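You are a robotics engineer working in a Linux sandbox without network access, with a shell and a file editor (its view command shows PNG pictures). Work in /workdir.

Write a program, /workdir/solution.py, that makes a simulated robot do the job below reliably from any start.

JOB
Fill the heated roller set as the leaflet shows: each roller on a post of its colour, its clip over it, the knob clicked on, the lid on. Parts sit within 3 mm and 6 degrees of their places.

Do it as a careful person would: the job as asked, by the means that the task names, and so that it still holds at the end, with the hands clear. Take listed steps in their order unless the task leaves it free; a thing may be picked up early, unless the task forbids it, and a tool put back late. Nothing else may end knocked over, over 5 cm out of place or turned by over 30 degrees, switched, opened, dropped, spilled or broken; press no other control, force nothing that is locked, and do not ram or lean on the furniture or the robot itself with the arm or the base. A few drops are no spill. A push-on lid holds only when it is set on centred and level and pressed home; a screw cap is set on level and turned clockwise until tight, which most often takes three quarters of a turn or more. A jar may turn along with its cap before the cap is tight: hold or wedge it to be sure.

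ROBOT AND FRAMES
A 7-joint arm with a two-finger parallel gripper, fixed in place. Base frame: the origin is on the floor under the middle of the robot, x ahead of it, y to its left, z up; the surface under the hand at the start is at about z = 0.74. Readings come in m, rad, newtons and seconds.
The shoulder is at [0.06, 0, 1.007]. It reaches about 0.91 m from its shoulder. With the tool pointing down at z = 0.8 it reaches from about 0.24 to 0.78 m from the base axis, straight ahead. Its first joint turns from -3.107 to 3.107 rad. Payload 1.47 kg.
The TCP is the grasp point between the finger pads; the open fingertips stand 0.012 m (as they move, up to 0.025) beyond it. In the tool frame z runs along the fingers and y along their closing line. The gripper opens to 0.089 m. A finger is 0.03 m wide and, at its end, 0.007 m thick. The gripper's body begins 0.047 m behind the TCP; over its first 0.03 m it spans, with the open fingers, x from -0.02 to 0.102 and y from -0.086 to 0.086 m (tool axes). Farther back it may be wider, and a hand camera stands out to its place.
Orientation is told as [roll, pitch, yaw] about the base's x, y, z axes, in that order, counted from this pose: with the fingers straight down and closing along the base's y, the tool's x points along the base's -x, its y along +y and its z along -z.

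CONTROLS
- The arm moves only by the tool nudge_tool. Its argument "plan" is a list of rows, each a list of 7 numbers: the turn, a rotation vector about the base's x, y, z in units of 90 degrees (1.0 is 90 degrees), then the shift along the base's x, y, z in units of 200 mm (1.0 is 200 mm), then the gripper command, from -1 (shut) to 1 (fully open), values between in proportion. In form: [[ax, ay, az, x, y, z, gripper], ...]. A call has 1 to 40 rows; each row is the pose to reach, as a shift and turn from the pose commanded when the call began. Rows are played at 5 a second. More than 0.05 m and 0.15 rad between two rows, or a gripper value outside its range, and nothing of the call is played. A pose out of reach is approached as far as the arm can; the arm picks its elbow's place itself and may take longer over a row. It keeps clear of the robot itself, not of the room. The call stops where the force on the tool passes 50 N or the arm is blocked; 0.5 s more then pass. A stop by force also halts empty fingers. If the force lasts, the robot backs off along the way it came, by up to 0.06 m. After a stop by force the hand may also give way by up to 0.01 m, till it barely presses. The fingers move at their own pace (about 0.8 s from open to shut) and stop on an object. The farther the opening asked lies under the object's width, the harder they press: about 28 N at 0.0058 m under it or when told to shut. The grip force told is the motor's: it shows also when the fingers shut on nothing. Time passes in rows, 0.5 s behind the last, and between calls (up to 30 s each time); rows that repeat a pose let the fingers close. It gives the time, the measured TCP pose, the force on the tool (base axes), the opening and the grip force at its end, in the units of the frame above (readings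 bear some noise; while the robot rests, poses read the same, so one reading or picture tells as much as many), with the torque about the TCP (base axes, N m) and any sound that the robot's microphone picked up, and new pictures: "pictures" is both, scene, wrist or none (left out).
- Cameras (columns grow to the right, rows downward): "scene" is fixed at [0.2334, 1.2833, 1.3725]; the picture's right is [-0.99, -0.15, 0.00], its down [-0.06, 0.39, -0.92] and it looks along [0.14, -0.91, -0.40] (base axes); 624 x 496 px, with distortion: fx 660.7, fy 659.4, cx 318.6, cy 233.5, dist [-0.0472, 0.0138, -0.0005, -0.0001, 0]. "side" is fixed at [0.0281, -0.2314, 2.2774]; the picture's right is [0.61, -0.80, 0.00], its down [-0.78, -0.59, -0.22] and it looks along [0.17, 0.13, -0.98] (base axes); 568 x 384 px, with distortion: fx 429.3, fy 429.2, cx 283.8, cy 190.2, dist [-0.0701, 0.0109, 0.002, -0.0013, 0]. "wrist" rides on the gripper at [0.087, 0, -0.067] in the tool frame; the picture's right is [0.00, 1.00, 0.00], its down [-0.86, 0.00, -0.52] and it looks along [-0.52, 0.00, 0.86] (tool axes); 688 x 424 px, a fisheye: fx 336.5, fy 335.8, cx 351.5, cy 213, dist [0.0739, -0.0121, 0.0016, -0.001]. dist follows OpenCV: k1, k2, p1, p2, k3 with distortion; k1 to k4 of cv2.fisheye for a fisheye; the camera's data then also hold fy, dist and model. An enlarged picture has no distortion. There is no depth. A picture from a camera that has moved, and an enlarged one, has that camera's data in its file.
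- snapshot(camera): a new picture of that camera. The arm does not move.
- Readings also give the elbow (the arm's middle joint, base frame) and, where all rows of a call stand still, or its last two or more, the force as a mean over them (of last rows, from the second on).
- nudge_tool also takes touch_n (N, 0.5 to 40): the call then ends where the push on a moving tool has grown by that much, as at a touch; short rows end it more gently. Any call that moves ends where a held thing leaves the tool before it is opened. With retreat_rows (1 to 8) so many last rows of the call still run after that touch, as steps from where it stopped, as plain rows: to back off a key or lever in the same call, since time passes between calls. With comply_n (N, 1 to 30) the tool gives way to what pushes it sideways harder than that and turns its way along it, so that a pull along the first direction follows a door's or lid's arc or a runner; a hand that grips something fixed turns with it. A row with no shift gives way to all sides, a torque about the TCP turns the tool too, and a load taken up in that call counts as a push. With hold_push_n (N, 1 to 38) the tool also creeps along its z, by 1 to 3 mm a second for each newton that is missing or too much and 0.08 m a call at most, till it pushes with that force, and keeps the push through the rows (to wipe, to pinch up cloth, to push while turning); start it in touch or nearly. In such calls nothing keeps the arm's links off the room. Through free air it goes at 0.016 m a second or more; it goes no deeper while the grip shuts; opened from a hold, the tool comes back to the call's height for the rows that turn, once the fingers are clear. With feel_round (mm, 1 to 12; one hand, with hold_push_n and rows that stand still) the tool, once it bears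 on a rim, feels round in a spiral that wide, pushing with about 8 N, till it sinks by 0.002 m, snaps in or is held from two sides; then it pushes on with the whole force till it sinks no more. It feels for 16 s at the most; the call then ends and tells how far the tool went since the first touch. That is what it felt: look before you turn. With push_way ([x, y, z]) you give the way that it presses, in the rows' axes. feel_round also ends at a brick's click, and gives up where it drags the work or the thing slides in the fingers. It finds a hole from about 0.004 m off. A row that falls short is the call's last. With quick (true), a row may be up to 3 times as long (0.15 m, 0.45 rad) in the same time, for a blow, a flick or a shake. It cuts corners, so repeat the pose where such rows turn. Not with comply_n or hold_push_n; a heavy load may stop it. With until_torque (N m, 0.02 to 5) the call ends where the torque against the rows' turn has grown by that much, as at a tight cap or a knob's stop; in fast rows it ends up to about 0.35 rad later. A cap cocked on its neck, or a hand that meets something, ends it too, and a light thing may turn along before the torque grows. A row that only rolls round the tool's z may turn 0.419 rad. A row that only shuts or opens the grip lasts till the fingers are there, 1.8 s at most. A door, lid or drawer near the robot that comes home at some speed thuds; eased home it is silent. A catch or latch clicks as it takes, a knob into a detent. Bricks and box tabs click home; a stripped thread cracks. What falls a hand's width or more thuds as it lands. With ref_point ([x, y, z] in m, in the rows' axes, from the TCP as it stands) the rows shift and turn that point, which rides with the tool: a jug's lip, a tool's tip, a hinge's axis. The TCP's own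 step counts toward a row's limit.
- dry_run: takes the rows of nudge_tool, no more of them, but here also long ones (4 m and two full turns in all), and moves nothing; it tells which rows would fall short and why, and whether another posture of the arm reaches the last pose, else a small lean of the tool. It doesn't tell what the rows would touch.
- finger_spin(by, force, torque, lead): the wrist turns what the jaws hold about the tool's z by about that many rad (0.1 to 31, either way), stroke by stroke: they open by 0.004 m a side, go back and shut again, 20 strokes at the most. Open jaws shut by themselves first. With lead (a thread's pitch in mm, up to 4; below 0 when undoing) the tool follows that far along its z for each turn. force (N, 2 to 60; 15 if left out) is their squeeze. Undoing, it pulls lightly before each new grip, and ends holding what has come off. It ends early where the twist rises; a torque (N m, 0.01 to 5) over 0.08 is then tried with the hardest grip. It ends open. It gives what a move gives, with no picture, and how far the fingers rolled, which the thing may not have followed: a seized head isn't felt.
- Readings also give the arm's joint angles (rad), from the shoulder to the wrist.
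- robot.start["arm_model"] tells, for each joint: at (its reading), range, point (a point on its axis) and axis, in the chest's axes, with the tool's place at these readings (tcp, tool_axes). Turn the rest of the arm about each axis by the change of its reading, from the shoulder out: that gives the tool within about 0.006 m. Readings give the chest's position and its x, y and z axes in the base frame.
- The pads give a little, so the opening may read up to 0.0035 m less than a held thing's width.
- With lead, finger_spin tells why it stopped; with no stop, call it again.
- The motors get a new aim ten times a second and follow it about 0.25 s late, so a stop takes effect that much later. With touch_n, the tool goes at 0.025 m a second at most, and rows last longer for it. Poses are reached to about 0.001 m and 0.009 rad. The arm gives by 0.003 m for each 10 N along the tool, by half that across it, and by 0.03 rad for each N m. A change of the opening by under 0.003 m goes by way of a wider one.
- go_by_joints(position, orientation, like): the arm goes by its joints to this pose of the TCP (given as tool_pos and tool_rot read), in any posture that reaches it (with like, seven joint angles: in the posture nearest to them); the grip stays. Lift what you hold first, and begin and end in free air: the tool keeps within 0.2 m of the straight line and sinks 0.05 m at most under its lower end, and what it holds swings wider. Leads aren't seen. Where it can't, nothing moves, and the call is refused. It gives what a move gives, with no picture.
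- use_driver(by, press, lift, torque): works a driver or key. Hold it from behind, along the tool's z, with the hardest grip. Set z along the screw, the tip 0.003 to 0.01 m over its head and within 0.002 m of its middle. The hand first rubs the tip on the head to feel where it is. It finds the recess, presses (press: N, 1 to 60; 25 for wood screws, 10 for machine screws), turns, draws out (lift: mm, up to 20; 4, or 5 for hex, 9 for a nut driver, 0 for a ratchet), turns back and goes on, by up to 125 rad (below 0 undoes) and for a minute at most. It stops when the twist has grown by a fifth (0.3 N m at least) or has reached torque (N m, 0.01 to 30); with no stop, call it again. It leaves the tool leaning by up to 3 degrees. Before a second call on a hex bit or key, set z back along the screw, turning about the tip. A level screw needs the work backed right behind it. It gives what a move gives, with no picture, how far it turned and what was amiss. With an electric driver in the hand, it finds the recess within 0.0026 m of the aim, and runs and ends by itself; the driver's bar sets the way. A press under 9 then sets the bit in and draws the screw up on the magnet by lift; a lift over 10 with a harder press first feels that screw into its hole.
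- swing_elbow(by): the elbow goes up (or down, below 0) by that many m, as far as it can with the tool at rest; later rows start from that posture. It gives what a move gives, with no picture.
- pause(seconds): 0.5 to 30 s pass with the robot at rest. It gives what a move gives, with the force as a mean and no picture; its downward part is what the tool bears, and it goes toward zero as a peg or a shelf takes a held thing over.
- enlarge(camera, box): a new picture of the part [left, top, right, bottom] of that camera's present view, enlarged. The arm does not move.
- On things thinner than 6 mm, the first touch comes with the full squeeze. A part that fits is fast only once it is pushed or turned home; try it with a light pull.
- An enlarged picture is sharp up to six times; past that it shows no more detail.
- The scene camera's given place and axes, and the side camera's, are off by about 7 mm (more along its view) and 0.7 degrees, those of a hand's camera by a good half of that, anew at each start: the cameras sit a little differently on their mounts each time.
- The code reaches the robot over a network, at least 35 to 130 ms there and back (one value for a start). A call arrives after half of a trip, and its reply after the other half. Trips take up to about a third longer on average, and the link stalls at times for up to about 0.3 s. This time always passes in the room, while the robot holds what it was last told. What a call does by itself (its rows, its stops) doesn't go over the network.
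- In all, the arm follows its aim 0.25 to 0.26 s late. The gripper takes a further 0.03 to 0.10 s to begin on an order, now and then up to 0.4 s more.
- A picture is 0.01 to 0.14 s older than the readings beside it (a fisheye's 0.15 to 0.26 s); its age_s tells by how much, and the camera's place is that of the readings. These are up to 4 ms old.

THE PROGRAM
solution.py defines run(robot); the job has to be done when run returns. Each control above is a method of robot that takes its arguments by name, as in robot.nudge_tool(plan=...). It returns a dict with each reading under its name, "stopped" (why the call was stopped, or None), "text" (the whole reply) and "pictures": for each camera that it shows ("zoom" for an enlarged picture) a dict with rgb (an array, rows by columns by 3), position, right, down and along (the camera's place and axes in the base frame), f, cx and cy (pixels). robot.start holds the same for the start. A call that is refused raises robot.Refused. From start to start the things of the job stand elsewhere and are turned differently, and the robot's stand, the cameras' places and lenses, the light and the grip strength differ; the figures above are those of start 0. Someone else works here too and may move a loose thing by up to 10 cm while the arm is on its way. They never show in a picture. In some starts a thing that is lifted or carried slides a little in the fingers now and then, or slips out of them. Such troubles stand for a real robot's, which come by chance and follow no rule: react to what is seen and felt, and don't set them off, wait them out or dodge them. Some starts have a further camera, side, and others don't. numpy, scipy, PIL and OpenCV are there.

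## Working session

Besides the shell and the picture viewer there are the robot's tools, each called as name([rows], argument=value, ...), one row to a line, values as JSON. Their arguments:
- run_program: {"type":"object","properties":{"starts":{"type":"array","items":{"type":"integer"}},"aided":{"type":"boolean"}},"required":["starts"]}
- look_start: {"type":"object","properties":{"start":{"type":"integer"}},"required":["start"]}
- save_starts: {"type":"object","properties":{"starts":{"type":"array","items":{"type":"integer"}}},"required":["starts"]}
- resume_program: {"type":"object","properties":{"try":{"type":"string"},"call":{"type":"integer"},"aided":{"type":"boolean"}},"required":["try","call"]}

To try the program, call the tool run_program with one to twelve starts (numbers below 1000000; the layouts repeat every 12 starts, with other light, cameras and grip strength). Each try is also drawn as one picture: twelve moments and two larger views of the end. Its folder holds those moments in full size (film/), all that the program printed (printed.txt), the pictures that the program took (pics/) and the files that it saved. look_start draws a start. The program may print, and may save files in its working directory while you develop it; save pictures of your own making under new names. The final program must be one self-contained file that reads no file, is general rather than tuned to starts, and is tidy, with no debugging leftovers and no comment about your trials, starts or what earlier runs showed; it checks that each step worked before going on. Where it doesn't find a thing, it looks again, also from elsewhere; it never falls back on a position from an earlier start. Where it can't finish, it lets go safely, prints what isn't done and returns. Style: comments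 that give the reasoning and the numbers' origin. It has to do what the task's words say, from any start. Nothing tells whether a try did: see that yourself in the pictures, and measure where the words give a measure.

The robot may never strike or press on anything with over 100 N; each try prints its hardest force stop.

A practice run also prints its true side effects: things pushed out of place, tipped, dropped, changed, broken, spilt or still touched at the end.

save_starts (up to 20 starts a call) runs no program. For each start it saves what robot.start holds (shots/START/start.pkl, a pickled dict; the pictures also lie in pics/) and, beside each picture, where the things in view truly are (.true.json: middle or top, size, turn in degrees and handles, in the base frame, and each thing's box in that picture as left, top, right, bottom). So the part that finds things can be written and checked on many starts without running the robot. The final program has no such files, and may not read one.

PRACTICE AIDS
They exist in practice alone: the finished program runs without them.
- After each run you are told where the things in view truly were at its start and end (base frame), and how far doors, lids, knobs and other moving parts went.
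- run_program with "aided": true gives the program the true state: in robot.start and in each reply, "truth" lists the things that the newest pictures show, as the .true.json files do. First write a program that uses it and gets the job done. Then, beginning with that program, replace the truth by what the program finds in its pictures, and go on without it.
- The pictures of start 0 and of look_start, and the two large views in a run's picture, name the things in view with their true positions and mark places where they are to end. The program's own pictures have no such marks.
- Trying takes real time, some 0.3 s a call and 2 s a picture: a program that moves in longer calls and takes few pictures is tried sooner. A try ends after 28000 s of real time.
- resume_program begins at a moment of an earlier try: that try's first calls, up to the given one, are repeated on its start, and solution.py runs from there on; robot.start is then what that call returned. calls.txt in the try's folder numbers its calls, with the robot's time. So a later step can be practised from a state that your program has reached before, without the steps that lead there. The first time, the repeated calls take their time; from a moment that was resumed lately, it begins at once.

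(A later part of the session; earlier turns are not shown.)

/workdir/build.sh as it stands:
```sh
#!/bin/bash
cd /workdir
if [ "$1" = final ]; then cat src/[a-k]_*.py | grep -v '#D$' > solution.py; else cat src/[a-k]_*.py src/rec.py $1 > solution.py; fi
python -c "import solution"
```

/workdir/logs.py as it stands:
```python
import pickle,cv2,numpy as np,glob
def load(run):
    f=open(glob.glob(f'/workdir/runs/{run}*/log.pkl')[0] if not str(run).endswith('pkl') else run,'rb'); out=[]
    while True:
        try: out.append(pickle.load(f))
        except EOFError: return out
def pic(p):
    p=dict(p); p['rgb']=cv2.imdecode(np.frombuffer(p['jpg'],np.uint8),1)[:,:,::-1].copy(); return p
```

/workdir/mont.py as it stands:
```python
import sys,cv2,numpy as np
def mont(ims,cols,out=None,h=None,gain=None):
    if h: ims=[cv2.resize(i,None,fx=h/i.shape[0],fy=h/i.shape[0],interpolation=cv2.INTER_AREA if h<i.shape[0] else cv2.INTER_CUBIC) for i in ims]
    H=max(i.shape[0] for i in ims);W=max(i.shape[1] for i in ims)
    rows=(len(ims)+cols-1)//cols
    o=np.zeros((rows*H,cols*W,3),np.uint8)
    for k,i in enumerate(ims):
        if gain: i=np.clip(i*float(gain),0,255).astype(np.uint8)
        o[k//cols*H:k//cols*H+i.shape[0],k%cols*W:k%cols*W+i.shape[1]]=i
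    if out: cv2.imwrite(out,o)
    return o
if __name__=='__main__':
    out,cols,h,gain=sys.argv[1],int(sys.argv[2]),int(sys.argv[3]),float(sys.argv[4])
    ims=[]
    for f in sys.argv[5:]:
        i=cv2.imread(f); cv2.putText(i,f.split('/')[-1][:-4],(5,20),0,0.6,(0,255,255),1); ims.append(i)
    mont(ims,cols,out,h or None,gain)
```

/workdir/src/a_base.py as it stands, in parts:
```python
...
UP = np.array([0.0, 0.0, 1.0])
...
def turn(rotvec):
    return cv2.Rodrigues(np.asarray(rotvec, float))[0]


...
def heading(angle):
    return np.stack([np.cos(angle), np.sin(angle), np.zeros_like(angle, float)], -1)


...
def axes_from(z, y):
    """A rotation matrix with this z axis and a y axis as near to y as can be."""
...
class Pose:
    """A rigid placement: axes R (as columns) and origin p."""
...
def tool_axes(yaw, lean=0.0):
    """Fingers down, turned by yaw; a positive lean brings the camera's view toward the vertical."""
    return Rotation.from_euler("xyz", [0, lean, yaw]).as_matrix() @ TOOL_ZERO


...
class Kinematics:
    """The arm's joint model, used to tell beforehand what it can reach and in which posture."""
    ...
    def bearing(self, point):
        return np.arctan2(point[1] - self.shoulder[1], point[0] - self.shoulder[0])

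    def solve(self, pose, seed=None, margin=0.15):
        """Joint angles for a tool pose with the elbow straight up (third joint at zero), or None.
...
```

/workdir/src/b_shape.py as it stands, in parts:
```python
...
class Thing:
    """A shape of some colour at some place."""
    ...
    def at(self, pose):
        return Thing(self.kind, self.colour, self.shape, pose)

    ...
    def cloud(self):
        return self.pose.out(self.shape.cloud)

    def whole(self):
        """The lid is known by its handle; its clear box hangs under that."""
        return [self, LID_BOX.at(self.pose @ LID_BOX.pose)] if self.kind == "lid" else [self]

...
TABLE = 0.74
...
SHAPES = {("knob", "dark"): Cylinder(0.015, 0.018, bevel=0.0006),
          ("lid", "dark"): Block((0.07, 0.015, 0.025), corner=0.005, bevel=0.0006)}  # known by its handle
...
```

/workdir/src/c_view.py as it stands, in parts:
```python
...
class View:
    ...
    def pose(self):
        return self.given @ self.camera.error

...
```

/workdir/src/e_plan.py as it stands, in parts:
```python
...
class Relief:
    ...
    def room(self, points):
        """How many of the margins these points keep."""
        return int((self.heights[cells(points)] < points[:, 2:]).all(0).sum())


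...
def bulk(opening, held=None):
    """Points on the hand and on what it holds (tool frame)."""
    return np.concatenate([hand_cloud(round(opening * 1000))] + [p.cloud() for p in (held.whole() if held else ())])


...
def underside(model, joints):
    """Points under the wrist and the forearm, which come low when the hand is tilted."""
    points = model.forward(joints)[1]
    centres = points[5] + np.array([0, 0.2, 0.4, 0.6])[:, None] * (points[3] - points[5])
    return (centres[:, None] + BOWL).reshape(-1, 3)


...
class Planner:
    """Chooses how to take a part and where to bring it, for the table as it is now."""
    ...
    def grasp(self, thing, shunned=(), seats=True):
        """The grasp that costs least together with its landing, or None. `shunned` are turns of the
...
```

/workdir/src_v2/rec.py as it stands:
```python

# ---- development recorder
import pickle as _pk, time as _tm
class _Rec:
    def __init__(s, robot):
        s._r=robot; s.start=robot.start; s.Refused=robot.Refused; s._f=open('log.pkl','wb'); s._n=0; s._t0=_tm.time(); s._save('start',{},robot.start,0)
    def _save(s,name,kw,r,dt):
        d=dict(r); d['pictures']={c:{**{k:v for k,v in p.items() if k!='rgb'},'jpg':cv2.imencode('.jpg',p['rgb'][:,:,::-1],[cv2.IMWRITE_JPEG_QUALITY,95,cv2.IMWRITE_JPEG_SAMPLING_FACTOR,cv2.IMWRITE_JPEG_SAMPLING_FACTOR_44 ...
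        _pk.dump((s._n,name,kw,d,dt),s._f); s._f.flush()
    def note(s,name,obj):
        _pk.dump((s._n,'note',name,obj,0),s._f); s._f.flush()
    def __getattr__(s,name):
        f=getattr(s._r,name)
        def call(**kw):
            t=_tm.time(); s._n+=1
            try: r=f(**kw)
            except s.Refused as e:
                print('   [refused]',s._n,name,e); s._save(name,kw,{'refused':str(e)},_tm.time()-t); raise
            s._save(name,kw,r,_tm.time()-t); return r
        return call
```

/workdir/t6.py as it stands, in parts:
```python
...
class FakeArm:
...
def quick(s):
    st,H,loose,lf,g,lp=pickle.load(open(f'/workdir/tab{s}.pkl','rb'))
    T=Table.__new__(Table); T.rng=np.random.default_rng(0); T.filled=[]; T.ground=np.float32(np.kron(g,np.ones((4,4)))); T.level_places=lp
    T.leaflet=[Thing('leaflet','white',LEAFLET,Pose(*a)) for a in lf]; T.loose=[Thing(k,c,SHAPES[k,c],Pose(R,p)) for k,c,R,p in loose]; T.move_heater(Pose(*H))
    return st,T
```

```bash
cd /workdir && sed -n 1526,1800p solution.py
```

```text
    """The held part has left the fingers."""


class Arm:
    """Moves the hand and takes its pictures."""

    def __init__(self, robot):
        self.robot, self.reply = robot, robot.start
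        self.model = Kinematics(robot.start)
        self.aim, self.opening = self.tool, OPEN
        self.held = None  # what is in the hand, in the tool's frame
        self.sounds, self.at_rest = "", True
        self.lens = robot.start["pictures"]["wrist"]
        self.camera = Camera(self.lens, self.tool)

    @property
    def tool(self):
        return Pose(Rotation.from_euler("xyz", self.reply["tool_rot"]).as_matrix() @ TOOL_ZERO, self.reply["tool_pos"])

    @property
    def joints(self):
        return np.array(self.reply["joint angles"])

    @property
    def width(self):
        return self.reply["grip_width"]

    @property
    def clicked(self):
        """The knob snaps as it takes hold, and pops if it comes off again."""
        return self.sounds.rfind("snap") > self.sounds.rfind("pop")

    def _take_in(self, reply, aim):
        """Notes a move's outcome. Without an aim, or after a stop, the next move counts from where the tool is."""
        self.reply, self.at_rest = reply, False
        self.aim = self.tool if aim is None or reply["stopped"] else aim
        self.sounds += str(reply.get("heard") or "")
        if self.held and (self.width < 0.006 or "left the tool" in str(reply["stopped"])):
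            raise Dropped

    def move(self, *poses, opening=None, speed=0.2, hold=0, **guards):
        """Goes through the poses in straight lines. False if something stopped it."""
        self.opening = self.opening if opening is None else float(np.clip(opening, 0, OPEN))
        path = [self.aim]
        for pose in poses:
            start = path[-1]
            shift, twist = pose.p - start.p, rotvec_of(pose.R @ start.R.T)
            count = int(max(np.linalg.norm(shift) / (0.2 * speed), np.linalg.norm(twist) / 0.14)) + 1
            path += [Pose(turn(twist * s) @ start.R, start.p + shift * s) for s in np.arange(1, count + 1) / count]
        path = (path[1:] or path) + path[-1:] * hold
        for first in range(0, len(path), 40):
            stretch = path[first:first + 40]
            plan = [np.r_[rotvec_of(pose.R @ self.aim.R.T) / (np.pi / 2), (pose.p - self.aim.p) / 0.2,
                          2 * self.opening / OPEN - 1].tolist() for pose in stretch]
            reply = self.robot.nudge_tool(plan=plan, **guards)
            arrived = not reply["stopped"] and "out of reach" not in reply["text"]
            self._take_in(reply, stretch[-1] if arrived and "hold_push_n" not in guards else None)
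            if not arrived:
                return False
        return True

    def swing(self, pose, goal):
        """Turns all joints evenly to `goal`, the posture for this pose, in hops that are nearly straight."""
        start = self.joints
        hops = int(np.abs((goal - start) / [1.0, 1.2, 2.0, 1.5, 1.5, 1.5, 3.2]).max()) + 1
        for hop in range(hops):
            postures = [start + (goal - start) * (hop + s) / hops for s in np.linspace(0.125, 1, 8)]
            poses = [self.model.forward(joints)[0] for joints in postures]
            if hop == hops - 1:
                poses[-1] = pose
            if not self._go_by_joints(poses[-1], postures[-1]):
                if not self.move(*poses) or np.abs(self.joints - postures[-1]).max() > 0.15:
                    self._go_by_joints(poses[-1], postures[-1])
        self.rest()
        return near(self.tool, pose, 0.01, 0.05)

    def _go_by_joints(self, pose, joints):
        try:
            reply = self.robot.go_by_joints(
                position=pose.p.tolist(), like=joints.tolist(),
                orientation=Rotation.from_matrix(pose.R @ TOOL_ZERO).as_euler("xyz").tolist())
        except self.robot.Refused:
            return False
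        self._take_in(reply, pose)
        return True

    def rest(self):
        """The arm lags by 0.25 s and then creeps in, and a picture is up to 0.26 s old."""
        if not self.at_rest:
            self._take_in(self.robot.pause(seconds=0.8), self.aim)
            self.at_rest = True

    def overview(self):
        self.rest()
        return View(self.robot.snapshot(camera="wrist")["pictures"]["wrist"], self.camera, self.width)

    def close_up(self, points):
        """An enlarged picture of a square that takes in these points, as far as they are in view."""
        self.rest()
        plain = View(self.lens, self.camera, self.width)
        plain.given = self.tool @ self.camera.mount
        size = np.array([plain.width, plain.height])
        pixels = np.clip(plain.project(points), 0, size)
        half = int(np.clip(np.ptp(pixels, axis=0).max() / 2, 60, plain.height // 2))
        middle = np.clip((pixels.min(0) + pixels.max(0)) / 2, half, size - half).astype(int)
        reply = self.robot.enlarge(camera="wrist", box=np.r_[middle - half, middle + half].tolist())
        return View(reply["pictures"]["zoom"], self.camera, self.width)

    def viewpoint(self, point, distance, yaw, lean):
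        """The tool's pose from which the camera sees a point at this distance."""
        R = tool_axes(yaw, lean)
        return Pose(R, point - R @ (self.camera.mount.p + distance * GAZE))


# ---------------------------------------------------------------- the job

class Stuck(Exception):
    """The job can't go on."""


class Job:
    def __init__(self, robot):
        self.arm, self.rng = Arm(robot), np.random.default_rng(0)
        self.table = None
        self.failed_grasps = []  # poses of the tool
        self.seats_in_doubt = False  # whether a seat that counts as free may be filled
        self.askew = set()  # the seats whose clips weren't straight when last seen


    def to_do(self):
        return [seat for seat in SEATS if not self.table or seat not in self.table.filled]

    # ------------------------------------------------------------ getting about

    def rise(self, speed=0.15):
        arm = self.arm
        pose = aloft(arm.aim, bulk(arm.width, arm.held))
        if pose.p[2] > arm.aim.p[2] + 0.005:
            arm.move(pose, speed=speed)

    def travel(self, pose, posture=None):
        """Goes to a pose by way of the cruising height. False if it can't be reached."""
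        arm, goal = self.arm, self.arm.model.solve(pose, posture, 0.15 if posture is None else 0.05)
        if goal is None:
            return False
        if near(arm.aim, pose, 0.03, 0.2):
            return arm.move(pose)
        self.rise()
        if self.table:
            for via in Planner(arm, self.table).route(goal, bulk(arm.width, arm.held)):
                arm.swing(arm.model.forward(via)[0], via)
        return arm.swing(pose, goal)

    # ------------------------------------------------------------ looking

    def survey(self, offset=0.0):
        """Pictures of all that the arm can reach, from two arcs 0.48 above the table."""
        arm, views = self.arm, []
        stations = list(enumerate(np.radians(np.arange(-80, 101, 15)) + offset))
        for n, bearing in stations[::1 if arm.model.bearing(arm.tool.p) < 0.2 else -1]:
            radius, lean = (0.44, 0.45) if n % 2 else (0.62, 0.66)
            R = tool_axes(np.pi + bearing, lean)
            eye = arm.model.shoulder * [1, 1, 0] + radius * heading(bearing) + (TABLE + 0.48) * UP
            if self.travel(Pose(R, eye - R @ arm.camera.mount.p)):
                views.append(arm.overview())
        return views

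    def look_round(self, place):
        """Pictures of one part of the table, from four sides."""
        arm, views = self.arm, []
        bearing = arm.model.bearing(place)
        away = np.clip(np.linalg.norm((place - arm.model.shoulder)[:2]), 0.42, 0.64)
        for out, aside in ((-0.02, 0.13), (0.1, 0.06), (0.1, -0.06), (-0.02, -0.13)):
            eye = arm.model.shoulder * [1, 1, 0] + turn(bearing * UP) @ [away + out, aside, TABLE + 0.4]
            ahead = np.arctan2((place - eye) @ heading(bearing), 0.4)
            R = tool_axes(np.pi + bearing, np.clip(0.4 + ahead, 0.15, 1.0))
            if self.travel(Pose(R, eye - R @ arm.camera.mount.p)):
                views.append(arm.overview())
        return views

    def close_ups(self, point, distance, lean, frame):
        """Enlarged pictures of a point that take in the points of `frame`: each from another side,
        the nearest side first."""
        arm = self.arm
        for yaw in yaw_of(arm.tool) + np.pi + np.array([0, 1.6, -1.6, 3.1, 0.8, -0.8, 2.4, -2.4]):
            if self.travel(aloft(arm.viewpoint(point, distance, yaw, lean), bulk(arm.width, arm.held))):
                if not arm.held and arm.opening < OPEN:
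                    arm.move(opening=OPEN)
                yield arm.close_up(frame)

    def get_to_know(self):
        """Finds the heater, calibrates the camera on it, then finds all else."""
        arm, views = self.arm, []
        arm.move(arm.aim.shifted(UP * max(TABLE + 0.38 - arm.aim.p[2], 0)), opening=OPEN)  # over the leaflet
        for offset in (0.0, -0.65, 0.65):
            views += self.survey(offset)
            spotted = [spot_heater(view, view.pose.p, 0.25, TABLE + DECK_HEIGHT, np.arange(0, 2 * np.pi, 0.1))
                       for view in views[-13:]]
            heater, score = max(spotted, key=lambda pair: pair[1], default=(None, 0))
            if score < 0.3:
                continue
            close = []
            for yaw, lean, distance in ((2.6, 0, 0.26), (1.3, 0.6, 0.24), (0, -0.1, 0.27), (-1.3, 0.43, 0.32), (-2.6, 0, 0.3)):
                if self.travel(arm.viewpoint(heater.p, distance, arm.model.bearing(heater.p) + np.pi + yaw, lean)):
                    close.append(arm.close_up(heater.p + 0.11 * heading(np.arange(12) * np.pi / 6)))
            arm.camera.balance(close + best_views(views, heater.p, 1), heater)
            for view in views:
                view.forget()
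            heater, error = calibrate(arm.camera, heater, close + best_views(views, heater.p, 7))
            if error < 0.0005:
                self.table = Table(heater, views, self.rng)
                return
        raise Stuck("the heater wasn't found")

    def search(self, place=None):
        """Takes stock anew, round one place or everywhere."""
        self.rise()
        self.arm.move(opening=OPEN)
        if place is None:
            self.table.take_stock(self.survey(self.rng.uniform(-0.26, 0.26)))
        else:
            self.table.take_stock(self.look_round(place), place, 0.3)

    def find_heater_again(self):
        """For a heater that has been moved: looks up to 0.15 round its last place."""
        table = self.table
        around = table.heater.p + 0.25 * heading(np.arange(12) * np.pi / 6)
        for view in self.close_ups(table.heater.p, 0.42, GAZE_LEAN, around):
            pose, score = spot_heater(view, table.heater.p, 0.15, table.heater.p[2], np.arange(0, 2 * np.pi, 0.05))
            if score > 0.1:
                table.move_heater(refine(pose, [DECK], [view], (0.016, 0.01, 0.005), 3 * ON_TABLE)[0])
                if pose := table.fit_heater([view], self.arm.held):
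                    return table.move_heater(pose)
        raise Stuck("the heater is no longer to be seen")

    def look_down_on(self, seat):
        """Pictures of the deck from straight above a seat. Each one brings the heater's pose up to
        date, for it slides a little as parts are put on."""
        table = self.table
        for just_found in (False, True):
            frame = table.heater.out(DECK.pose.out((DECK.shape.half + 0.015) * CORNERS))
            foot = table.heater.out(seat.pose.p * [1, 1, 0])
            for view in self.close_ups(foot, 0.25, GAZE_LEAN, frame):
                pose = table.fit_heater([view], self.arm.held)
                if not (pose or just_found):
                    break
                table.move_heater(pose or table.heater)
                yield view
            self.find_heater_again()

    def inspect(self, seat):
        """The roller or clip as it sits on its seat, or None if looks from several sides show none."""
        table, seen = self.table, None
        table.mark(seat, True)
        for view in itertools.islice(self.look_down_on(seat), 3 if seat.kind == "clip" else 2):
            part = table.seated(seat)
            if seat.kind == "clip":
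                top = part.pose.out((part.shape.radius + 0.006) * part.shape.arc + part.shape.half * UP)
                seen = locate_on_roller(part, self.arm.close_up(top))
            else:
                marked, unmarked = coverage(part, [view], [])
                seen = part if marked > 3 * unmarked else None  # the bare disc would fill only half of it
            if seen:
                break
        table.mark(seat, bool(seen))
        return seen

    def examine_knob(self, knob):
        """One picture of so squat a thing fits two leans, so it is looked at from three sides, 42
        degrees from above. Those pictures also tell which end has the hole."""
        table = self.table
        views = list(itertools.islice(self.close_ups(knob.pose.p, 0.25, -0.3, knob.pose.p + 0.03 * CORNERS), 3))
        seen = fit_knob(knob, views, table.others(knob), self.rng)
        if seen.match > 0.5:
            table.loose[table.loose.index(knob)] = hole_down(seen, views)
```

```bash
cd /workdir && sed -n 1801,2090p solution.py
```

```text
    def look_closely(self, thing):
        """A loose thing as it shows from just above it, or None if it isn't there."""
        others = self.table.others(thing)
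        views = [self.arm.close_up(thing.pose.out((thing.shape.half + 0.012) * CORNERS))]
        seen = settle(thing, views, others, (0.005, 0.003, 0.0015, 0.001))
        if seen.match < 0.55 and thing.kind != "knob":
            anew = recognise(views, thing.colour, (thing.kind,), thing.pose.p, others, self.rng)
            seen = anew if anew.match > seen.match + 0.15 else seen
        if seen.pose.R[:, 2] @ thing.pose.R[:, 2] < 0:
            seen.pose = seen.pose @ Pose(END_OVER_END)
        return seen if seen.match > 0.1 else None  # an empty place rates 0, a glinting part 0.2 or more

    # ------------------------------------------------------------ taking a part

    def hover(self, thing, grasp):
        """Brings the open fingers to 0.015 above a thing."""
        pose, hand = thing.pose @ grasp.tool, bulk(grasp.opening)
        over = thing.cloud()[:, 2].max() + 0.015 - pose.out(hand)[:, 2].min()
        return (self.travel(aloft(pose, hand), grasp.posture)
                and self.arm.move(pose.shifted(over * UP), opening=grasp.opening, touch_n=5))

    def grip(self, thing, grasp):
        """Lowers the fingers round a thing and shuts them. True if they stop at its width."""
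        arm, pose = self.arm, thing.pose @ grasp.tool
        arm.move(pose.shifted((arm.aim.p - pose.p - 0.005) * UP), pose, touch_n=5)
        if np.linalg.norm(arm.tool.p - pose.p) > 0.005:
            return False
        arm.move(opening=0)
        if abs(arm.width - grasp.width) > 0.005:
            arm.move(opening=grasp.opening)
            return False
        return True

    def pick(self, thing, grasp):
        """True when the part is in the hand."""
        arm, table = self.arm, self.table
        arrived = self.hover(thing, grasp)
        seen = self.look_closely(thing) if arrived else None
        table.loose.remove(thing)
        if seen and not near(seen.pose, thing.pose, 0.005, 0.17):
            table.loose.append(seen)  # the grasp has to be chosen anew
            return False
        if seen and self.grip(seen, grasp):
            arm.held = seen.at(arm.tool.inverse() @ seen.pose)
            arm.held.pose.p[1] = 0  # the pads centre it
            return True
        self.failed_grasps.append(thing.pose @ grasp.tool)
        self.search(thing.pose.p)
        return False

    # ------------------------------------------------------------ putting it down

    def let_go(self, opening):
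        self.arm.held = None
        self.arm.move(opening=opening)
        self.rise(0.1)

    def carry_to(self, landing):
        """Brings the held part over its landing. Gives the tool's pose for setting it down there, or
        None if the part has slid, or the heater moved, so far that the landing must be chosen anew."""
        arm, table, before = self.arm, self.table, self.arm.held
        above, heater = aloft(landing.pose @ before.pose.inverse(), bulk(arm.width, before)), table.heater
        if not self.travel(above, landing.posture):
            return None
        if landing.seat and before.kind != "lid":  # the lid hides the heater
            pose = table.fit_heater([arm.overview()], before)
            if not (pose and near(pose, heater, 0.003, 0.03)):
                next(self.look_down_on(landing.seat), None)
                if not (near(table.heater, heater, 0.001, 0.01) and self.travel(above, landing.posture)):
                    return None
        around = arm.tool.out(before.pose.out((before.shape.half + 0.01) * CORNERS))
        view = arm.overview() if before.kind == "lid" else arm.close_up(around)
        arm.held = locate_in_hand(before, view, table.others(), self.rng)
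        return landing.pose @ arm.held.pose.inverse() if near(arm.held.pose, before.pose, 0.005, 0.07) else None

    def lower(self, goal, force):
        """Goes straight down on a pose till the push is this hard. It aims past the pose, since the
        arm gives by 0.3 mm a newton. Tells how far above the pose it ended."""
        arm, past = self.arm, 0.002 + 0.0003 * force
        arm.move(goal.shifted((arm.aim.p - goal.p - 0.01) * UP), goal.shifted(-past * UP), touch_n=force)
        return arm.tool.p[2] - goal.p[2]

    def seat_part(self, goal):
        """Puts the held part on its seat, feeling for the way in if it bears on a rim. True if it
        went all the way down. Over about 15 N, parts would slide in the fingers."""
        arm = self.arm
        rim = 0.02 if arm.held.colour == "dark" else 0.07  # shaft and deck are 0.01 high, rollers 0.062
        if 0.003 < self.lower(goal, 10) < rim:
            arm.move(hold=5, hold_push_n=10, feel_round=3, push_way=[0, 0, -1])
        return arm.tool.p[2] - goal.p[2] < 0.005

    def press(self, seat):
        """Presses the knob or the lid home with the shut fingers. Tells how far it then stands proud."""
        arm, part = self.arm, self.table.seated(seat)
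        top, hand = part.pose.out(part.shape.half * UP), arm.aim.out(bulk(0.0))
        goal = arm.aim.shifted(top - hand[hand[:, 2] < hand[:, 2].min() + 0.001].mean(0))
        arm.move(arm.aim.shifted(UP * max(goal.p[2] + 0.02 - arm.aim.p[2], 0)))
        arm.move(opening=0)
        proud = self.lower(goal, 20)
        arm.move(goal.shifted(0.02 * UP), speed=0.1)
        return proud

    def set_on_table(self, goal, opening):
        arm = self.arm
        self.lower(goal, 5)
        pose = arm.tool @ arm.held.pose
        part = arm.held.at(top_up(pose) if arm.held.colour in COLOURS else pose)
        self.let_go(opening)
        self.table.loose.append(part)

    def deliver(self, width, tries):
        """Brings the held part to a seat, which it gives. Where the grasp doesn't suit one, or so
        many tries have failed, it sets the part on the table to be taken anew."""
        arm = self.arm
        for _ in range(7):
            self.rise()
            landing = Planner(arm, self.table).landing(arm.held, width, seats=tries > 0)
            if landing is None:
                break
            goal = self.carry_to(landing)
            if goal and not landing.seat:
                return self.set_on_table(goal, width + 0.016)
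            if goal and self.seat_part(goal):
                self.let_go(width + LET_GO)
                return landing.seat
            if goal:
                tries, self.seats_in_doubt = tries - 1, True
        return self.put_down_anyhow()

    def put_down_anyhow(self):
        """Lowers the held part on a free spot with the hand upright, however it hangs in the fingers."""
        arm = self.arm
        points = bulk(arm.width, arm.held)
        for spot in Planner(arm, self.table).spots:
            if self.travel(aloft(Pose(tool_axes(np.pi + arm.model.bearing(spot)), spot), points)):
                break
        self.set_on_table(arm.aim.shifted((TABLE - arm.aim.out(points)[:, 2].min()) * UP), OPEN)

    # ------------------------------------------------------------ checking

    def check_clip(self, seat, degrees):
        """Sees that a clip is on, and sets it right if it is off by over 2.3 mm or so many degrees.
        That leaves room for the picture's own error within the 3 mm and 6 degrees allowed."""
        arm, table = self.arm, self.table
        for _ in range(3):
            clip = self.inspect(seat)
            if not clip or near(clip.pose, table.seated(seat).pose, 0.0023, np.radians(degrees)):
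                return self.askew.discard(seat)
            self.askew.add(seat)
            table.mark(seat, False)
            grasp = Planner(arm, table).grasp(clip)
            table.mark(seat, True)
            if grasp and self.hover(clip, grasp) and self.grip(clip, grasp):
                arm.move(table.heater @ seat.pose @ grasp.tool)
                self.let_go(grasp.width + LET_GO)

    def press_home(self, seat):
        """The knob is on when it has clicked, the lid when its handle is as low as it should be: with
        one side on the deck, that stands 4 mm higher. Otherwise the part counts as loose again."""
        proud, home = 0.0, seat.kind == "knob" and self.arm.clicked
        for _ in range(2):
            if not home:
                proud = self.press(seat)
                home = self.arm.clicked if seat.kind == "knob" else abs(proud) < 0.003
        self.table.mark(seat, home)
        if not home:
            self.table.loose.append(seat.at(self.table.seated(seat).pose.shifted(proud * UP)))

    def check_heater_for(self, part):
        """A part may be on the heater without that being known: it may have fallen onto it."""
        table, self.seats_in_doubt = self.table, False
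        if part.colour in COLOURS:
            for seat in table.free_seats(part):
                self.inspect(seat)
        elif part.kind == "lid" and table.missing(part):
            top = table.heater.p + 0.1 * UP
            views = list(itertools.islice(self.close_ups(top, 0.32, -0.15, top + 0.2 * CORNERS), 4))
            if lid := views and find_fallen_lid(views, table.heater, self.rng):
                table.loose.append(lid)

    def check_rows(self):
        """True if all nine clips are still on, and so the rollers in them."""
        for seat in SEATS:
            if seat.kind == "clip":
                self.check_clip(seat, 4.0)
        return self.to_do()[0].colour == "dark"

    # ------------------------------------------------------------ the steps

    def choose(self, things, seats=True):
        """The one of these things that is best to take, and the grasp for it; or None."""
        planner, options = Planner(self.arm, self.table), []
        for thing in things:
            shunned = [pose.R for pose in self.failed_grasps if np.linalg.norm(pose.p - thing.pose.p) < 0.05]
            if grasp := planner.grasp(thing, shunned, seats):
                options.append((thing, grasp))
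        return min(options, key=lambda option: option[1].cost, default=None)

    def move_part(self, thing, grasp, tries):
        """Takes a part, brings it to a seat or a free spot, and sees how that went."""
        arm, table = self.arm, self.table
        try:
            seat = self.pick(thing, grasp) and self.deliver(grasp.width, tries)
        except Dropped:
            place = arm.tool.p
            self.let_go(grasp.width + LET_GO)
            if np.linalg.norm((place - table.heater.p)[:2]) < 0.12 + 0.12 * (thing.kind == "lid"):
                self.check_heater_for(thing)
            return self.search(place)
        if not seat:
            return
        if seat.kind == "roller":
            self.inspect(seat)
        elif seat.kind == "clip":
            self.check_clip(seat, 3.3)
        else:
            self.press_home(seat)

    def advance(self, part):
        """Does the next thing toward seating a part of this sort."""
        table = self.table
        for knob in [thing for thing in table.loose if thing.kind == part.kind == "knob"]:
            self.examine_knob(knob)
        candidates = [thing for thing in table.loose if part.like(thing)]
        # A lid that has struck the clips may have turned them. It goes back on the table till they are checked.
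        tries = int(table.lid_is_off()) if part.kind == "lid" else 2
        if not candidates:
            self.check_heater_for(part)
            for _ in range(3):
                if not table.free_seats(part) or any(map(part.like, table.loose)):
                    return
                self.search()
            if not any(map(part.like, table.loose)):
                raise Stuck(f"a {part} wasn't found")
        elif choice := self.choose(candidates, seats=tries > 0):
            self.move_part(*choice, tries)
            if self.seats_in_doubt:
                self.check_heater_for(part)
        else:  # hemmed in: clear a neighbour away, or else look at it anew
            place = candidates[0].pose.p
            neighbours = [t for t in table.loose if t not in candidates and t.whole()[-1].distance(place) < 0.07]
            if choice := self.choose(neighbours, seats=False):
                self.move_part(*choice, tries=0)
            else:
                table.loose.remove(candidates[0])
                self.search(place)

    def work(self):
        """Goes through the leaflet's steps, and no farther than one that can't be done."""
        self.get_to_know()
        if any(map(self.table.missing, SEATS)):  # a part that isn't known of might be knocked over
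            self.search()
        efforts = collections.Counter()
        while self.to_do():
            part = self.to_do()[0]
            efforts[str(part)] += 1
            if efforts[str(part)] > (12 if part.colour == "dark" else 22):
                raise Stuck(f"a {part} couldn't be put on")
            if part.colour != "dark" or not self.table.lid_is_off() or self.check_rows():
                self.advance(part)

    def finish(self):
        """Leaves the hand empty and well above everything."""
        arm = self.arm
        try:
            if arm.held:
                self.put_down_anyhow()
        except Dropped:
            self.let_go(OPEN)
        self.rise()
        arm.move(arm.aim.shifted(0.06 * UP), opening=OPEN)


def run(robot):
    job = Job(robot)
    for stage in (job.work, job.finish):
        try:
            stage()
        except Exception as trouble:  # whatever it is, the hand must still let go and the outcome be told
            print("Stopped:", trouble)
    left = collections.Counter([str(seat) for seat in job.to_do()] + [f"{seat} set straight" for seat in job.askew])
    print("Not done: " + ", ".join(f"{name} ({count})" for name, count in left.items()) if left else "All done.")
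```

```bash
cd /workdir && grep -n "#D$" src/g_job.py | head -8; sed -n 8,26p src/g_job.py; cat t6.py | head -50; cat ed.py; for s in 48 49 50 51 52 53; do grep "saw \(lid\|knob\)\|calibrated" runs/033_start$s/printed.txt | head -3 | cut -c1-80; done;  for s in 54 55 56 57 58 59; do grep "saw \(lid\|knob\)\|calibrated" runs/034_start$s/printed.txt | head -3| cut -c1-80; done
```

```text
17:    def log(self, *words):  #D
18:        arm = self.arm  #D
19:        print(arm.robot._n, arm.reply["time"], *words, "| F", arm.reply["wrist_force"], "w", arm.width, arm.reply["stopped"] or "", flush=True)  #D
42:                self.log("via", np.round(via, 2))  #D
92:            self.log("heater", score)  #D
103:            self.log("calibrated", round(error, 5), np.round(heater.p, 4), round(np.degrees(yaw_of(heater)), 2))  #D
104:            arm.robot.note("cal", (arm.camera.gain, arm.camera.error.R, arm.camera.error.p, heater.R, heater.p))  #D
112:        self.log("SEARCH", place)  #D

class Job:
    def __init__(self, robot):
        self.arm, self.rng = Arm(robot), np.random.default_rng(0)
        self.table = None
        self.failed_grasps = []  # poses of the tool
        self.seats_in_doubt = False  # whether a seat that counts as free may be filled
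        self.askew = set()  # the seats whose clips weren't straight when last seen

    def log(self, *words):  #D
        arm = self.arm  #D
        print(arm.robot._n, arm.reply["time"], *words, "| F", arm.reply["wrist_force"], "w", arm.width, arm.reply["stopped"] or "", flush=True)  #D

    def to_do(self):
        return [seat for seat in SEATS if not self.table or seat not in self.table.filled]

    # ------------------------------------------------------------ getting about

    def rise(self, speed=0.15):
from dev import *
import io,contextlib
class FakeArm:
    def __init__(s,st): s.model=Kinematics(st); s.joints=np.array([0.3,0,0,1.7,0,1.4,0])
def table_of(s):
    st,cam,G,H=caldata(s); sv=G[0][1]; rng=np.random.default_rng(0)
    f=io.StringIO()
    with contextlib.redirect_stdout(f): T=Table(H,sv,rng)
    return st,T,f.getvalue()
if __name__=='__main__':
  for s in map(int,sys.argv[1:]):
    t0=time.time(); st,T,txt=table_of(s); t1=time.time()
    print('start',s,len(T.loose),round(t1-t0,1),[(l.split()[1],l.split()[-2]) for l in txt.splitlines() if 'knob' in l or 'lid' in l or l.endswith(' 0')])
    P=Planner(FakeArm(st),T); print('  relief',round(time.time()-t1,1))
    im=np.clip((P.relief.heights[::2,::2,0]-0.72)*1500,0,255).astype(np.uint8); im=cv2.applyColorMap(im,cv2.COLORMAP_TURBO)
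    for i,j in zip(*cells(T.level_places)): im[i//2,j//2]=255
    for i,j in zip(*cells(np.array(P.spots))): cv2.circle(im,(j//2,i//2),6,(255,255,255))
    cv2.imwrite(f'v/m{s}.png',im[::-1,::-1][:620,60:940])
    for t in T.loose:
        t1=time.time(); g=P.grasp(t); dt=time.time()-t1
        if g is None: print('   NONE',t,t.pose.p,np.degrees(t.tilt())); continue
        if g.cost>1.6 or dt>2:
            l=P.landing(t.at(g.tool.inverse()),g.width)
            print('  ',t,t.pose.p,round(np.degrees(t.tilt())),'cost',round(g.cost,2),'tilt',round(np.degrees(angle_between((t.pose@g.tool).R[:,2],-UP))),round(np.degrees(angle_between((l.pose@g.tool).R[:,2],-UP))),'seat' if l.seat else 'table',round(g.width*1e3),round(g.opening*1e3),round(dt,1))
def quick(s):
    st,H,loose,lf,g,lp=pickle.load(open(f'/workdir/tab{s}.pkl','rb'))
    T=Table.__new__(Table); T.rng=np.random.default_rng(0); T.filled=[]; T.ground=np.float32(np.kron(g,np.ones((4,4)))); T.level_places=lp
    T.leaflet=[Thing('leaflet','white',LEAFLET,Pose(*a)) for a in lf]; T.loose=[Thing(k,c,SHAPES[k,c],Pose(R,p)) for k,c,R,p in loose]; T.move_heater(Pose(*H))
    return st,T
def sub(p,pairs):
    p='/workdir/src/'+p; s=open(p).read()
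    for a,b in pairs:
        if isinstance(a,tuple): a=s[s.index(a[0]):s.index(a[1],s.index(a[0]))]
        assert s.count(a)==1,(p,a[:60],s.count(a)); s=s.replace(a,b)
    open(p,'w').write(s)
58 81.4 calibrated 8e-05 [ 0.3781 -0.0493  0.7879] 65.62 | F [0.4, 0.3, -1.7] w 
   saw lid [ 0.5957 -0.3857  0.8394] 0 0.63 1
   saw knob [ 0.2896 -0.5767  0.7488] 0 0.69 1
55 82.9 calibrated 0.00013 [0.4432 0.3186 0.7877] -38.44 | F [-0.1, -0.9, 0.2] w
   saw lid [0.6967 0.1244 0.8384] 0 0.66 1
   saw knob [ 0.5677 -0.0616  0.7564] 0 0.83 1
56 82.0 calibrated 9e-05 [ 0.5107 -0.0499  0.7877] -91.07 | F [0.5, 0.4, 0.4] w 
   saw lid [ 0.5337 -0.365   0.8381] 0 0.69 1
   saw knob [ 0.405  -0.2374  0.7567] 0 0.81 1
57 82.0 calibrated 0.00012 [0.5131 0.3607 0.7879] 36.49 | F [-0.4, 0.2, -0.4] w 
   saw lid [0.852  0.0917 0.8375] 3 0.73 1
   saw knob [0.539  0.0796 0.7567] 0 0.85 1
57 84.3 calibrated 0.00014 [0.51   0.3263 0.7875] 42.01 | F [-1.1, -0.7, 0.4] w 
   saw lid [0.8683 0.1095 0.8381] 0 0.72 1
   saw knob [ 0.6679 -0.0577  0.7481] 0 0.81 1
58 84.3 calibrated 0.0001 [0.4249 0.272  0.7875] -130.54 | F [0.1, 0.0, -0.4] w 
   saw lid [0.7389 0.1247 0.8384] 0 0.67 1
   saw knob [0.5021 0.0022 0.7563] 0 0.75 1
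55 83.1 calibrated 0.00019 [0.5395 0.4064 0.7877] -45.6 | F [0.2, -0.3, -0.6] w 
   saw lid [0.7895 0.1601 0.8382] 1 0.6 1
   saw knob [0.6427 0.0843 0.7563] 0 0.76 1
57 82.1 calibrated 0.00011 [0.3731 0.252  0.7876] -140.8 | F [0.4, -1.0, 0.3] w 
   saw lid [0.7617 0.1938 0.8374] 4 0.73 1
   saw knob [0.5903 0.1403 0.7557] 0 0.83 1
57 81.5 calibrated 0.00012 [0.4369 0.3677 0.7878] 58.97 | F [-0.1, 0.0, -0.5] w 
   saw lid [0.6965 0.194  0.8389] 0 0.66 1
   saw knob [0.6416 0.0698 0.7564] 0 0.52 1
57 80.0 calibrated 7e-05 [ 0.4307 -0.1557  0.7877] -92.87 | F [-0.3, 0.5, 0.2] w
   saw lid [ 0.5965 -0.4881  0.8383] 0 0.71 1
   saw knob [ 0.27   -0.5307  0.7486] 6 0.8 1
56 81.8 calibrated 0.00012 [ 0.5029 -0.0989  0.7876] -88.31 | F [-0.1, -0.1, 0.6
   saw lid [ 0.5858 -0.4449  0.8377] 0 0.66 1
   saw knob [ 0.2879 -0.3889  0.7547] 26 0.75 1
56 82.3 calibrated 0.00013 [0.4879 0.2783 0.7877] -46.27 | F [-0.9, 0.0, -0.3] w
   saw lid [0.8194 0.1195 0.8382] 0 0.68 1
   saw knob [ 0.715  -0.0977  0.7559] 0 0.81 1
```

```bash
cd /workdir && export OMP_NUM_THREADS=1 OPENBLAS_NUM_THREADS=1 && ./build.sh && head -20 dev.py && cat > u41.py <<'E'
from t6 import *
# reach limits of every sort of part and pose, on an otherwise bare table
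rs=[]
for s in range(12):
    st,T=quick(s); m=Kinematics(st)
    rs+=[(np.linalg.norm((t.pose.p-m.shoulder)[:2]),np.degrees(m.bearing(t.pose.p)),str(t),round(np.degrees(t.tilt())),s) for t in T.loose]
rs.sort()
print([(round(r[0],3),)+r[2:] for r in rs[:6]]); print([(round(r[0],3),)+r[2:] for r in rs[-12:]])
print('bearing',min(r[1] for r in rs),max(r[1] for r in rs))
st,T=quick(2); T.loose=[]; T.leaflet=[]; m=Kinematics(st)
cases=[('roller','pink',0),('roller','purple',90),('clip','pink',0),('clip','purple',0),('clip','teal',90),('knob','dark',0),('lid','dark',0)]
for k,c,tilt in cases[int(sys.argv[1])::2]:
  for r in (0.24,0.28,0.8,0.84,0.88,0.9):
    out=''
    for yaw in np.radians(np.arange(0,180,30)):
        R=turn(yaw*UP)@(np.eye(3) if tilt==0 else axes_from([0,-1,0],UP).T)
        t=Thing(k,c,SHAPES[k,c],Pose(R)); h=-t.whole()[-1].cloud()[:,2].min()
        t=t.at(Pose(turn(0.9*UP)@R,m.shoulder*[1,1,0]+r*heading(0.9)+(TABLE+h)*UP))
        T.loose=[t]; g=Planner(FakeArm(st),T).grasp(t)
        out+=' %5.1f'%g.cost if g else '  NONE'
    print(k,c,tilt,r,out,flush=True)
E
(timeout 560 python u41.py 0 > /tmp/a0.txt 2>&1 &  timeout 560 python u41.py 1 > /tmp/a1.txt 2>&1; wait); cat /tmp/a0.txt; tail -n +4 /tmp/a1.txt
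```

```text
import glob,json,time,pickle,sys
for f in sorted(glob.glob('/workdir/src/[a-k]_*.py')):
    exec(compile(open(f).read(),f,'exec'))
import logs
from mont import mont
np.set_printoptions(precision=2,suppress=True,linewidth=200)
def meas(r): return Pose(Rotation.from_euler('xyz',r['tool_rot']).as_matrix()@TOOL_ZERO,r['tool_pos'])
def dataset(s):
    L=logs.load(glob.glob(f'/workdir/runs/009_start{s}/log.pkl')[0]); st=L[0][3]
    cam=Camera(st['pictures']['wrist'],meas(st)); G=[]
    for n,name,kw,r,dt in L[1:]:
        if name=='note': G.append((r,[])); continue
        for c,p in r['pictures'].items(): G[-1][1].append(View(logs.pic(p),cam,0.089))
    return st,cam,G
def draw(view,things,gamma=0.7,scale=1):
    im=np.clip(255*(view.rgb[:,:,::-1]/np.percentile(view.rgb,99.5))**gamma,0,255).astype(np.uint8).copy()
    if scale!=1: im=cv2.resize(im,None,fx=scale,fy=scale,interpolation=cv2.INTER_CUBIC)
    for t in things:
        P=t.pose.out(t.shape.outline(t.pose.into(view.pose.p))[0]); px=(view.project(P)+.5)*scale-.5
        for u,v in np.round(px).astype(int):
[(np.float64(0.205), 'pink roller', 0, 2), (np.float64(0.209), 'pink roller', 0, 9), (np.float64(0.227), 'pink roller', 0, 10), (np.float64(0.227), 'teal roller', 89, 0), (np.float64(0.249), 'purple roller', 0, 2), (np.float64(0.264), 'teal clip', 0, 2)]
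[(np.float64(0.769), 'teal roller', 89, 3), (np.float64(0.774), 'purple clip', 0, 11), (np.float64(0.78), 'pink clip', 0, 4), (np.float64(0.783), 'purple clip', 0, 5), (np.float64(0.793), 'purple clip', 0, 4), (np.float64(0.796), 'pink clip', 0, 9), (np.float64(0.797), 'lid', 4, 3), (np.float64(0.807), 'purple clip', 0, 7), (np.float64(0.816), 'lid', 0, 4), (np.float64(0.824), 'teal roller', 0, 6), (np.float64(0.85), 'pink clip', 0, 4), (np.float64(0.873), 'pink roller', 0, 6)]
bearing -70.00185929949023 103.21141798995214
roller pink 0 0.24    0.4   0.4   0.4   0.4   0.4   0.4
roller pink 0 0.28    0.3   0.3   0.3   0.3   0.3   0.3
roller pink 0 0.8    0.8   0.8   0.8   0.8   0.8   0.8
roller pink 0 0.84    1.5   1.5   1.5   1.5   1.5   1.5
roller pink 0 0.88    2.5   2.5   2.5   2.5   2.5   2.5
roller pink 0 0.9   NONE  NONE  NONE  NONE  NONE  NONE
clip pink 0 0.24    3.4   3.4   3.5   3.9   3.5   3.4
clip pink 0 0.28    3.2   3.2   3.2   3.2   3.2   3.2
clip pink 0 0.8    5.3   4.5   3.8   3.7   3.8   4.5
clip pink 0 0.84    6.0   5.2   4.4   4.4   4.4   5.2
clip pink 0 0.88   NONE   7.0   6.2   5.4   6.2   7.0
clip pink 0 0.9   NONE  NONE  NONE  NONE  NONE  NONE
clip teal 90 0.24    5.1   5.1   5.1   5.1   5.1   5.1
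clip teal 90 0.28    5.1   5.1   5.1   5.1   5.1   5.1
clip teal 90 0.8    9.9   6.8   5.1   5.1   5.1   6.1
clip teal 90 0.84   11.0  10.9   5.1   5.1   5.1  10.9
clip teal 90 0.88   NONE  NONE  NONE   5.1  NONE  NONE
clip teal 90 0.9   NONE  NONE  NONE  NONE  NONE  NONE
lid dark 0 0.24    0.5   0.4   0.4   0.5   0.4   0.4
lid dark 0 0.28    0.5   0.4   0.4   0.5   0.4   0.4
lid dark 0 0.8    2.0   2.6   4.3   3.6   4.3   2.6
lid dark 0 0.84    2.6   2.6   4.3   4.3   4.3   2.6
lid dark 0 0.88   NONE  NONE  NONE  NONE  NONE  NONE
lid dark 0 0.9   NONE  NONE  NONE  NONE  NONE  NONE
roller purple 90 0.24    2.2   2.2   2.2   2.2   2.2   2.2
roller purple 90 0.28    2.2   2.2   2.2   2.2   2.2   2.2
roller purple 90 0.8   13.0   3.5   2.1   2.1   2.1   3.5
roller purple 90 0.84   13.6  13.6   2.1   2.1   2.1  13.6
roller purple 90 0.88   NONE  NONE  NONE   2.1  NONE  NONE
roller purple 90 0.9   NONE  NONE  NONE  NONE  NONE  NONE
clip purple 0 0.24    3.4   3.4   3.5   3.9   3.5   3.4
clip purple 0 0.28    3.2   3.2   3.2   3.2   3.2   3.2
clip purple 0 0.8    5.3   4.5   3.8   3.7   3.8   4.5
clip purple 0 0.84    6.0   5.2   4.4   4.4   4.4   5.2
clip purple 0 0.88   NONE   7.0   6.2   5.4   6.2   7.0
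clip purple 0 0.9   NONE  NONE  NONE  NONE  NONE  NONE
knob dark 0 0.24   NONE  NONE  NONE  NONE  NONE  NONE
knob dark 0 0.28    1.6   1.6   1.6   1.6   1.6   1.6
knob dark 0 0.8    4.1   4.1   4.1   4.1   4.1   4.1
knob dark 0 0.84    4.1   4.1   4.1   4.1   4.1   4.1
knob dark 0 0.88    4.1   4.1   4.1   4.1   4.1   4.1
knob dark 0 0.9   NONE  NONE  NONE  NONE  NONE  NONE
```

```bash
cd /workdir && export OMP_NUM_THREADS=1 OPENBLAS_NUM_THREADS=1 && sed -i 's/for r in (0.24,0.28,0.8,0.84,0.88,0.9)/for r in eval(sys.argv[2])/' u41.py && (timeout 560 python u41.py 0 0.15,0.18,0.21 > /tmp/a0.txt 2>&1 &  timeout 560 python u41.py 1 0.15,0.18,0.21 > /tmp/a1.txt 2>&1; wait); tail -n +4 /tmp/a0.txt; tail -n +4 /tmp/a1.txt
cat > u42.py <<'E'
from t6 import *
st,T=quick(2); T.loose=[]; T.leaflet=[]; m=Kinematics(st); P=Planner(FakeArm(st),T)
print(m.low,m.high, st['arm_model']['range'][3])
for r in (0.88,0.9,0.92):
  for tilt in (30,45,60,75):
    out=''
    for flip in (0,1):
        R=tool_axes(np.pi+0.9+flip*np.pi,np.radians(tilt)*(1-2*flip))
        pose=Pose(R,m.shoulder*[1,1,0]+r*heading(0.9)+0.79*UP-0.017*R[:,2])
        w=np.linalg.norm(pose.out([0,0,-0.247])-m.shoulder)
        q=m.solve(pose,None,0.0)
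        out+=' | w %.3f %s'%(w,None if q is None else (q,P.relief.room(underside(m,q)),P.relief.room(pose.out(bulk(0.04)))))
    print(r,tilt,out)
E
python u42.py
```

```text
roller pink 0 0.15    0.9   0.9   0.9   0.9   0.9   0.9
roller pink 0 0.18    0.9   0.9   0.9   0.9   0.9   0.9
roller pink 0 0.21    0.5   0.5   0.5   0.5   0.5   0.5
clip pink 0 0.15    4.5   3.9   4.3   4.7   4.4   3.9
clip pink 0 0.18    4.2   3.9   4.3   3.9   4.3   3.9
clip pink 0 0.21    3.8   3.4   3.6   3.9   3.6   3.4
clip teal 90 0.15    6.8   5.1   5.1   5.1   5.1   5.1
clip teal 90 0.18    5.3   5.1   5.1   5.1   5.1   5.1
clip teal 90 0.21    5.1   5.1   5.1   5.1   5.1   5.1
lid dark 0 0.15    3.0   2.9   2.1   2.7   2.1   2.9
lid dark 0 0.18    2.0   1.7   2.1   2.6   2.0   1.7
lid dark 0 0.21    2.0   1.7   1.5   2.0   1.5   1.7
roller purple 90 0.15    3.5   2.2   2.2   2.2   2.2   2.2
roller purple 90 0.18    2.4   2.2   2.2   2.2   2.2   2.2
roller purple 90 0.21    2.2   2.2   2.2   2.2   2.2   2.2
clip purple 0 0.15    4.5   3.9   4.3   4.7   4.4   3.9
clip purple 0 0.18    4.2   3.9   4.3   3.9   4.3   3.9
clip purple 0 0.21    3.8   3.4   3.6   3.9   3.6   3.4
knob dark 0 0.15   NONE  NONE  NONE  NONE  NONE  NONE
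knob dark 0 0.18   NONE  NONE  NONE  NONE  NONE  NONE
knob dark 0 0.21   NONE  NONE  NONE  NONE  NONE  NONE
[-3.05 -2.02 -3.05  0.55 -3.05 -1.66 -3.05] [3.05 2.06 3.05 3.16 3.05 3.11 3.05] [-0.05236, 3.15905]
0.88 30  | w 0.748 None | w 0.748 None
0.88 45  | w 0.694 (array([0.9 , 1.41, 0.  , 0.61, 0.  , 0.33, 0.  ]), 4, 4) | w 0.694 None
0.88 60  | w 0.657 (array([ 0.9 ,  1.39,  0.  ,  0.86, -0.  , -0.15,  0.  ]), 4, 4) | w 0.657 None
0.88 75  | w 0.642 (array([ 0.9 ,  1.63,  0.  ,  0.62, -0.  , -0.41,  0.  ]), 0, 4) | w 0.642 None
0.9 30  | w 0.768 None | w 0.768 None
0.9 45  | w 0.714 None | w 0.714 None
0.9 60  | w 0.677 None | w 0.677 None
0.9 75  | w 0.662 None | w 0.662 None
0.92 30  | w 0.788 None | w 0.788 None
0.92 45  | w 0.734 None | w 0.734 None
0.92 60  | w 0.697 None | w 0.697 None
0.92 75  | w 0.681 None | w 0.681 None
```

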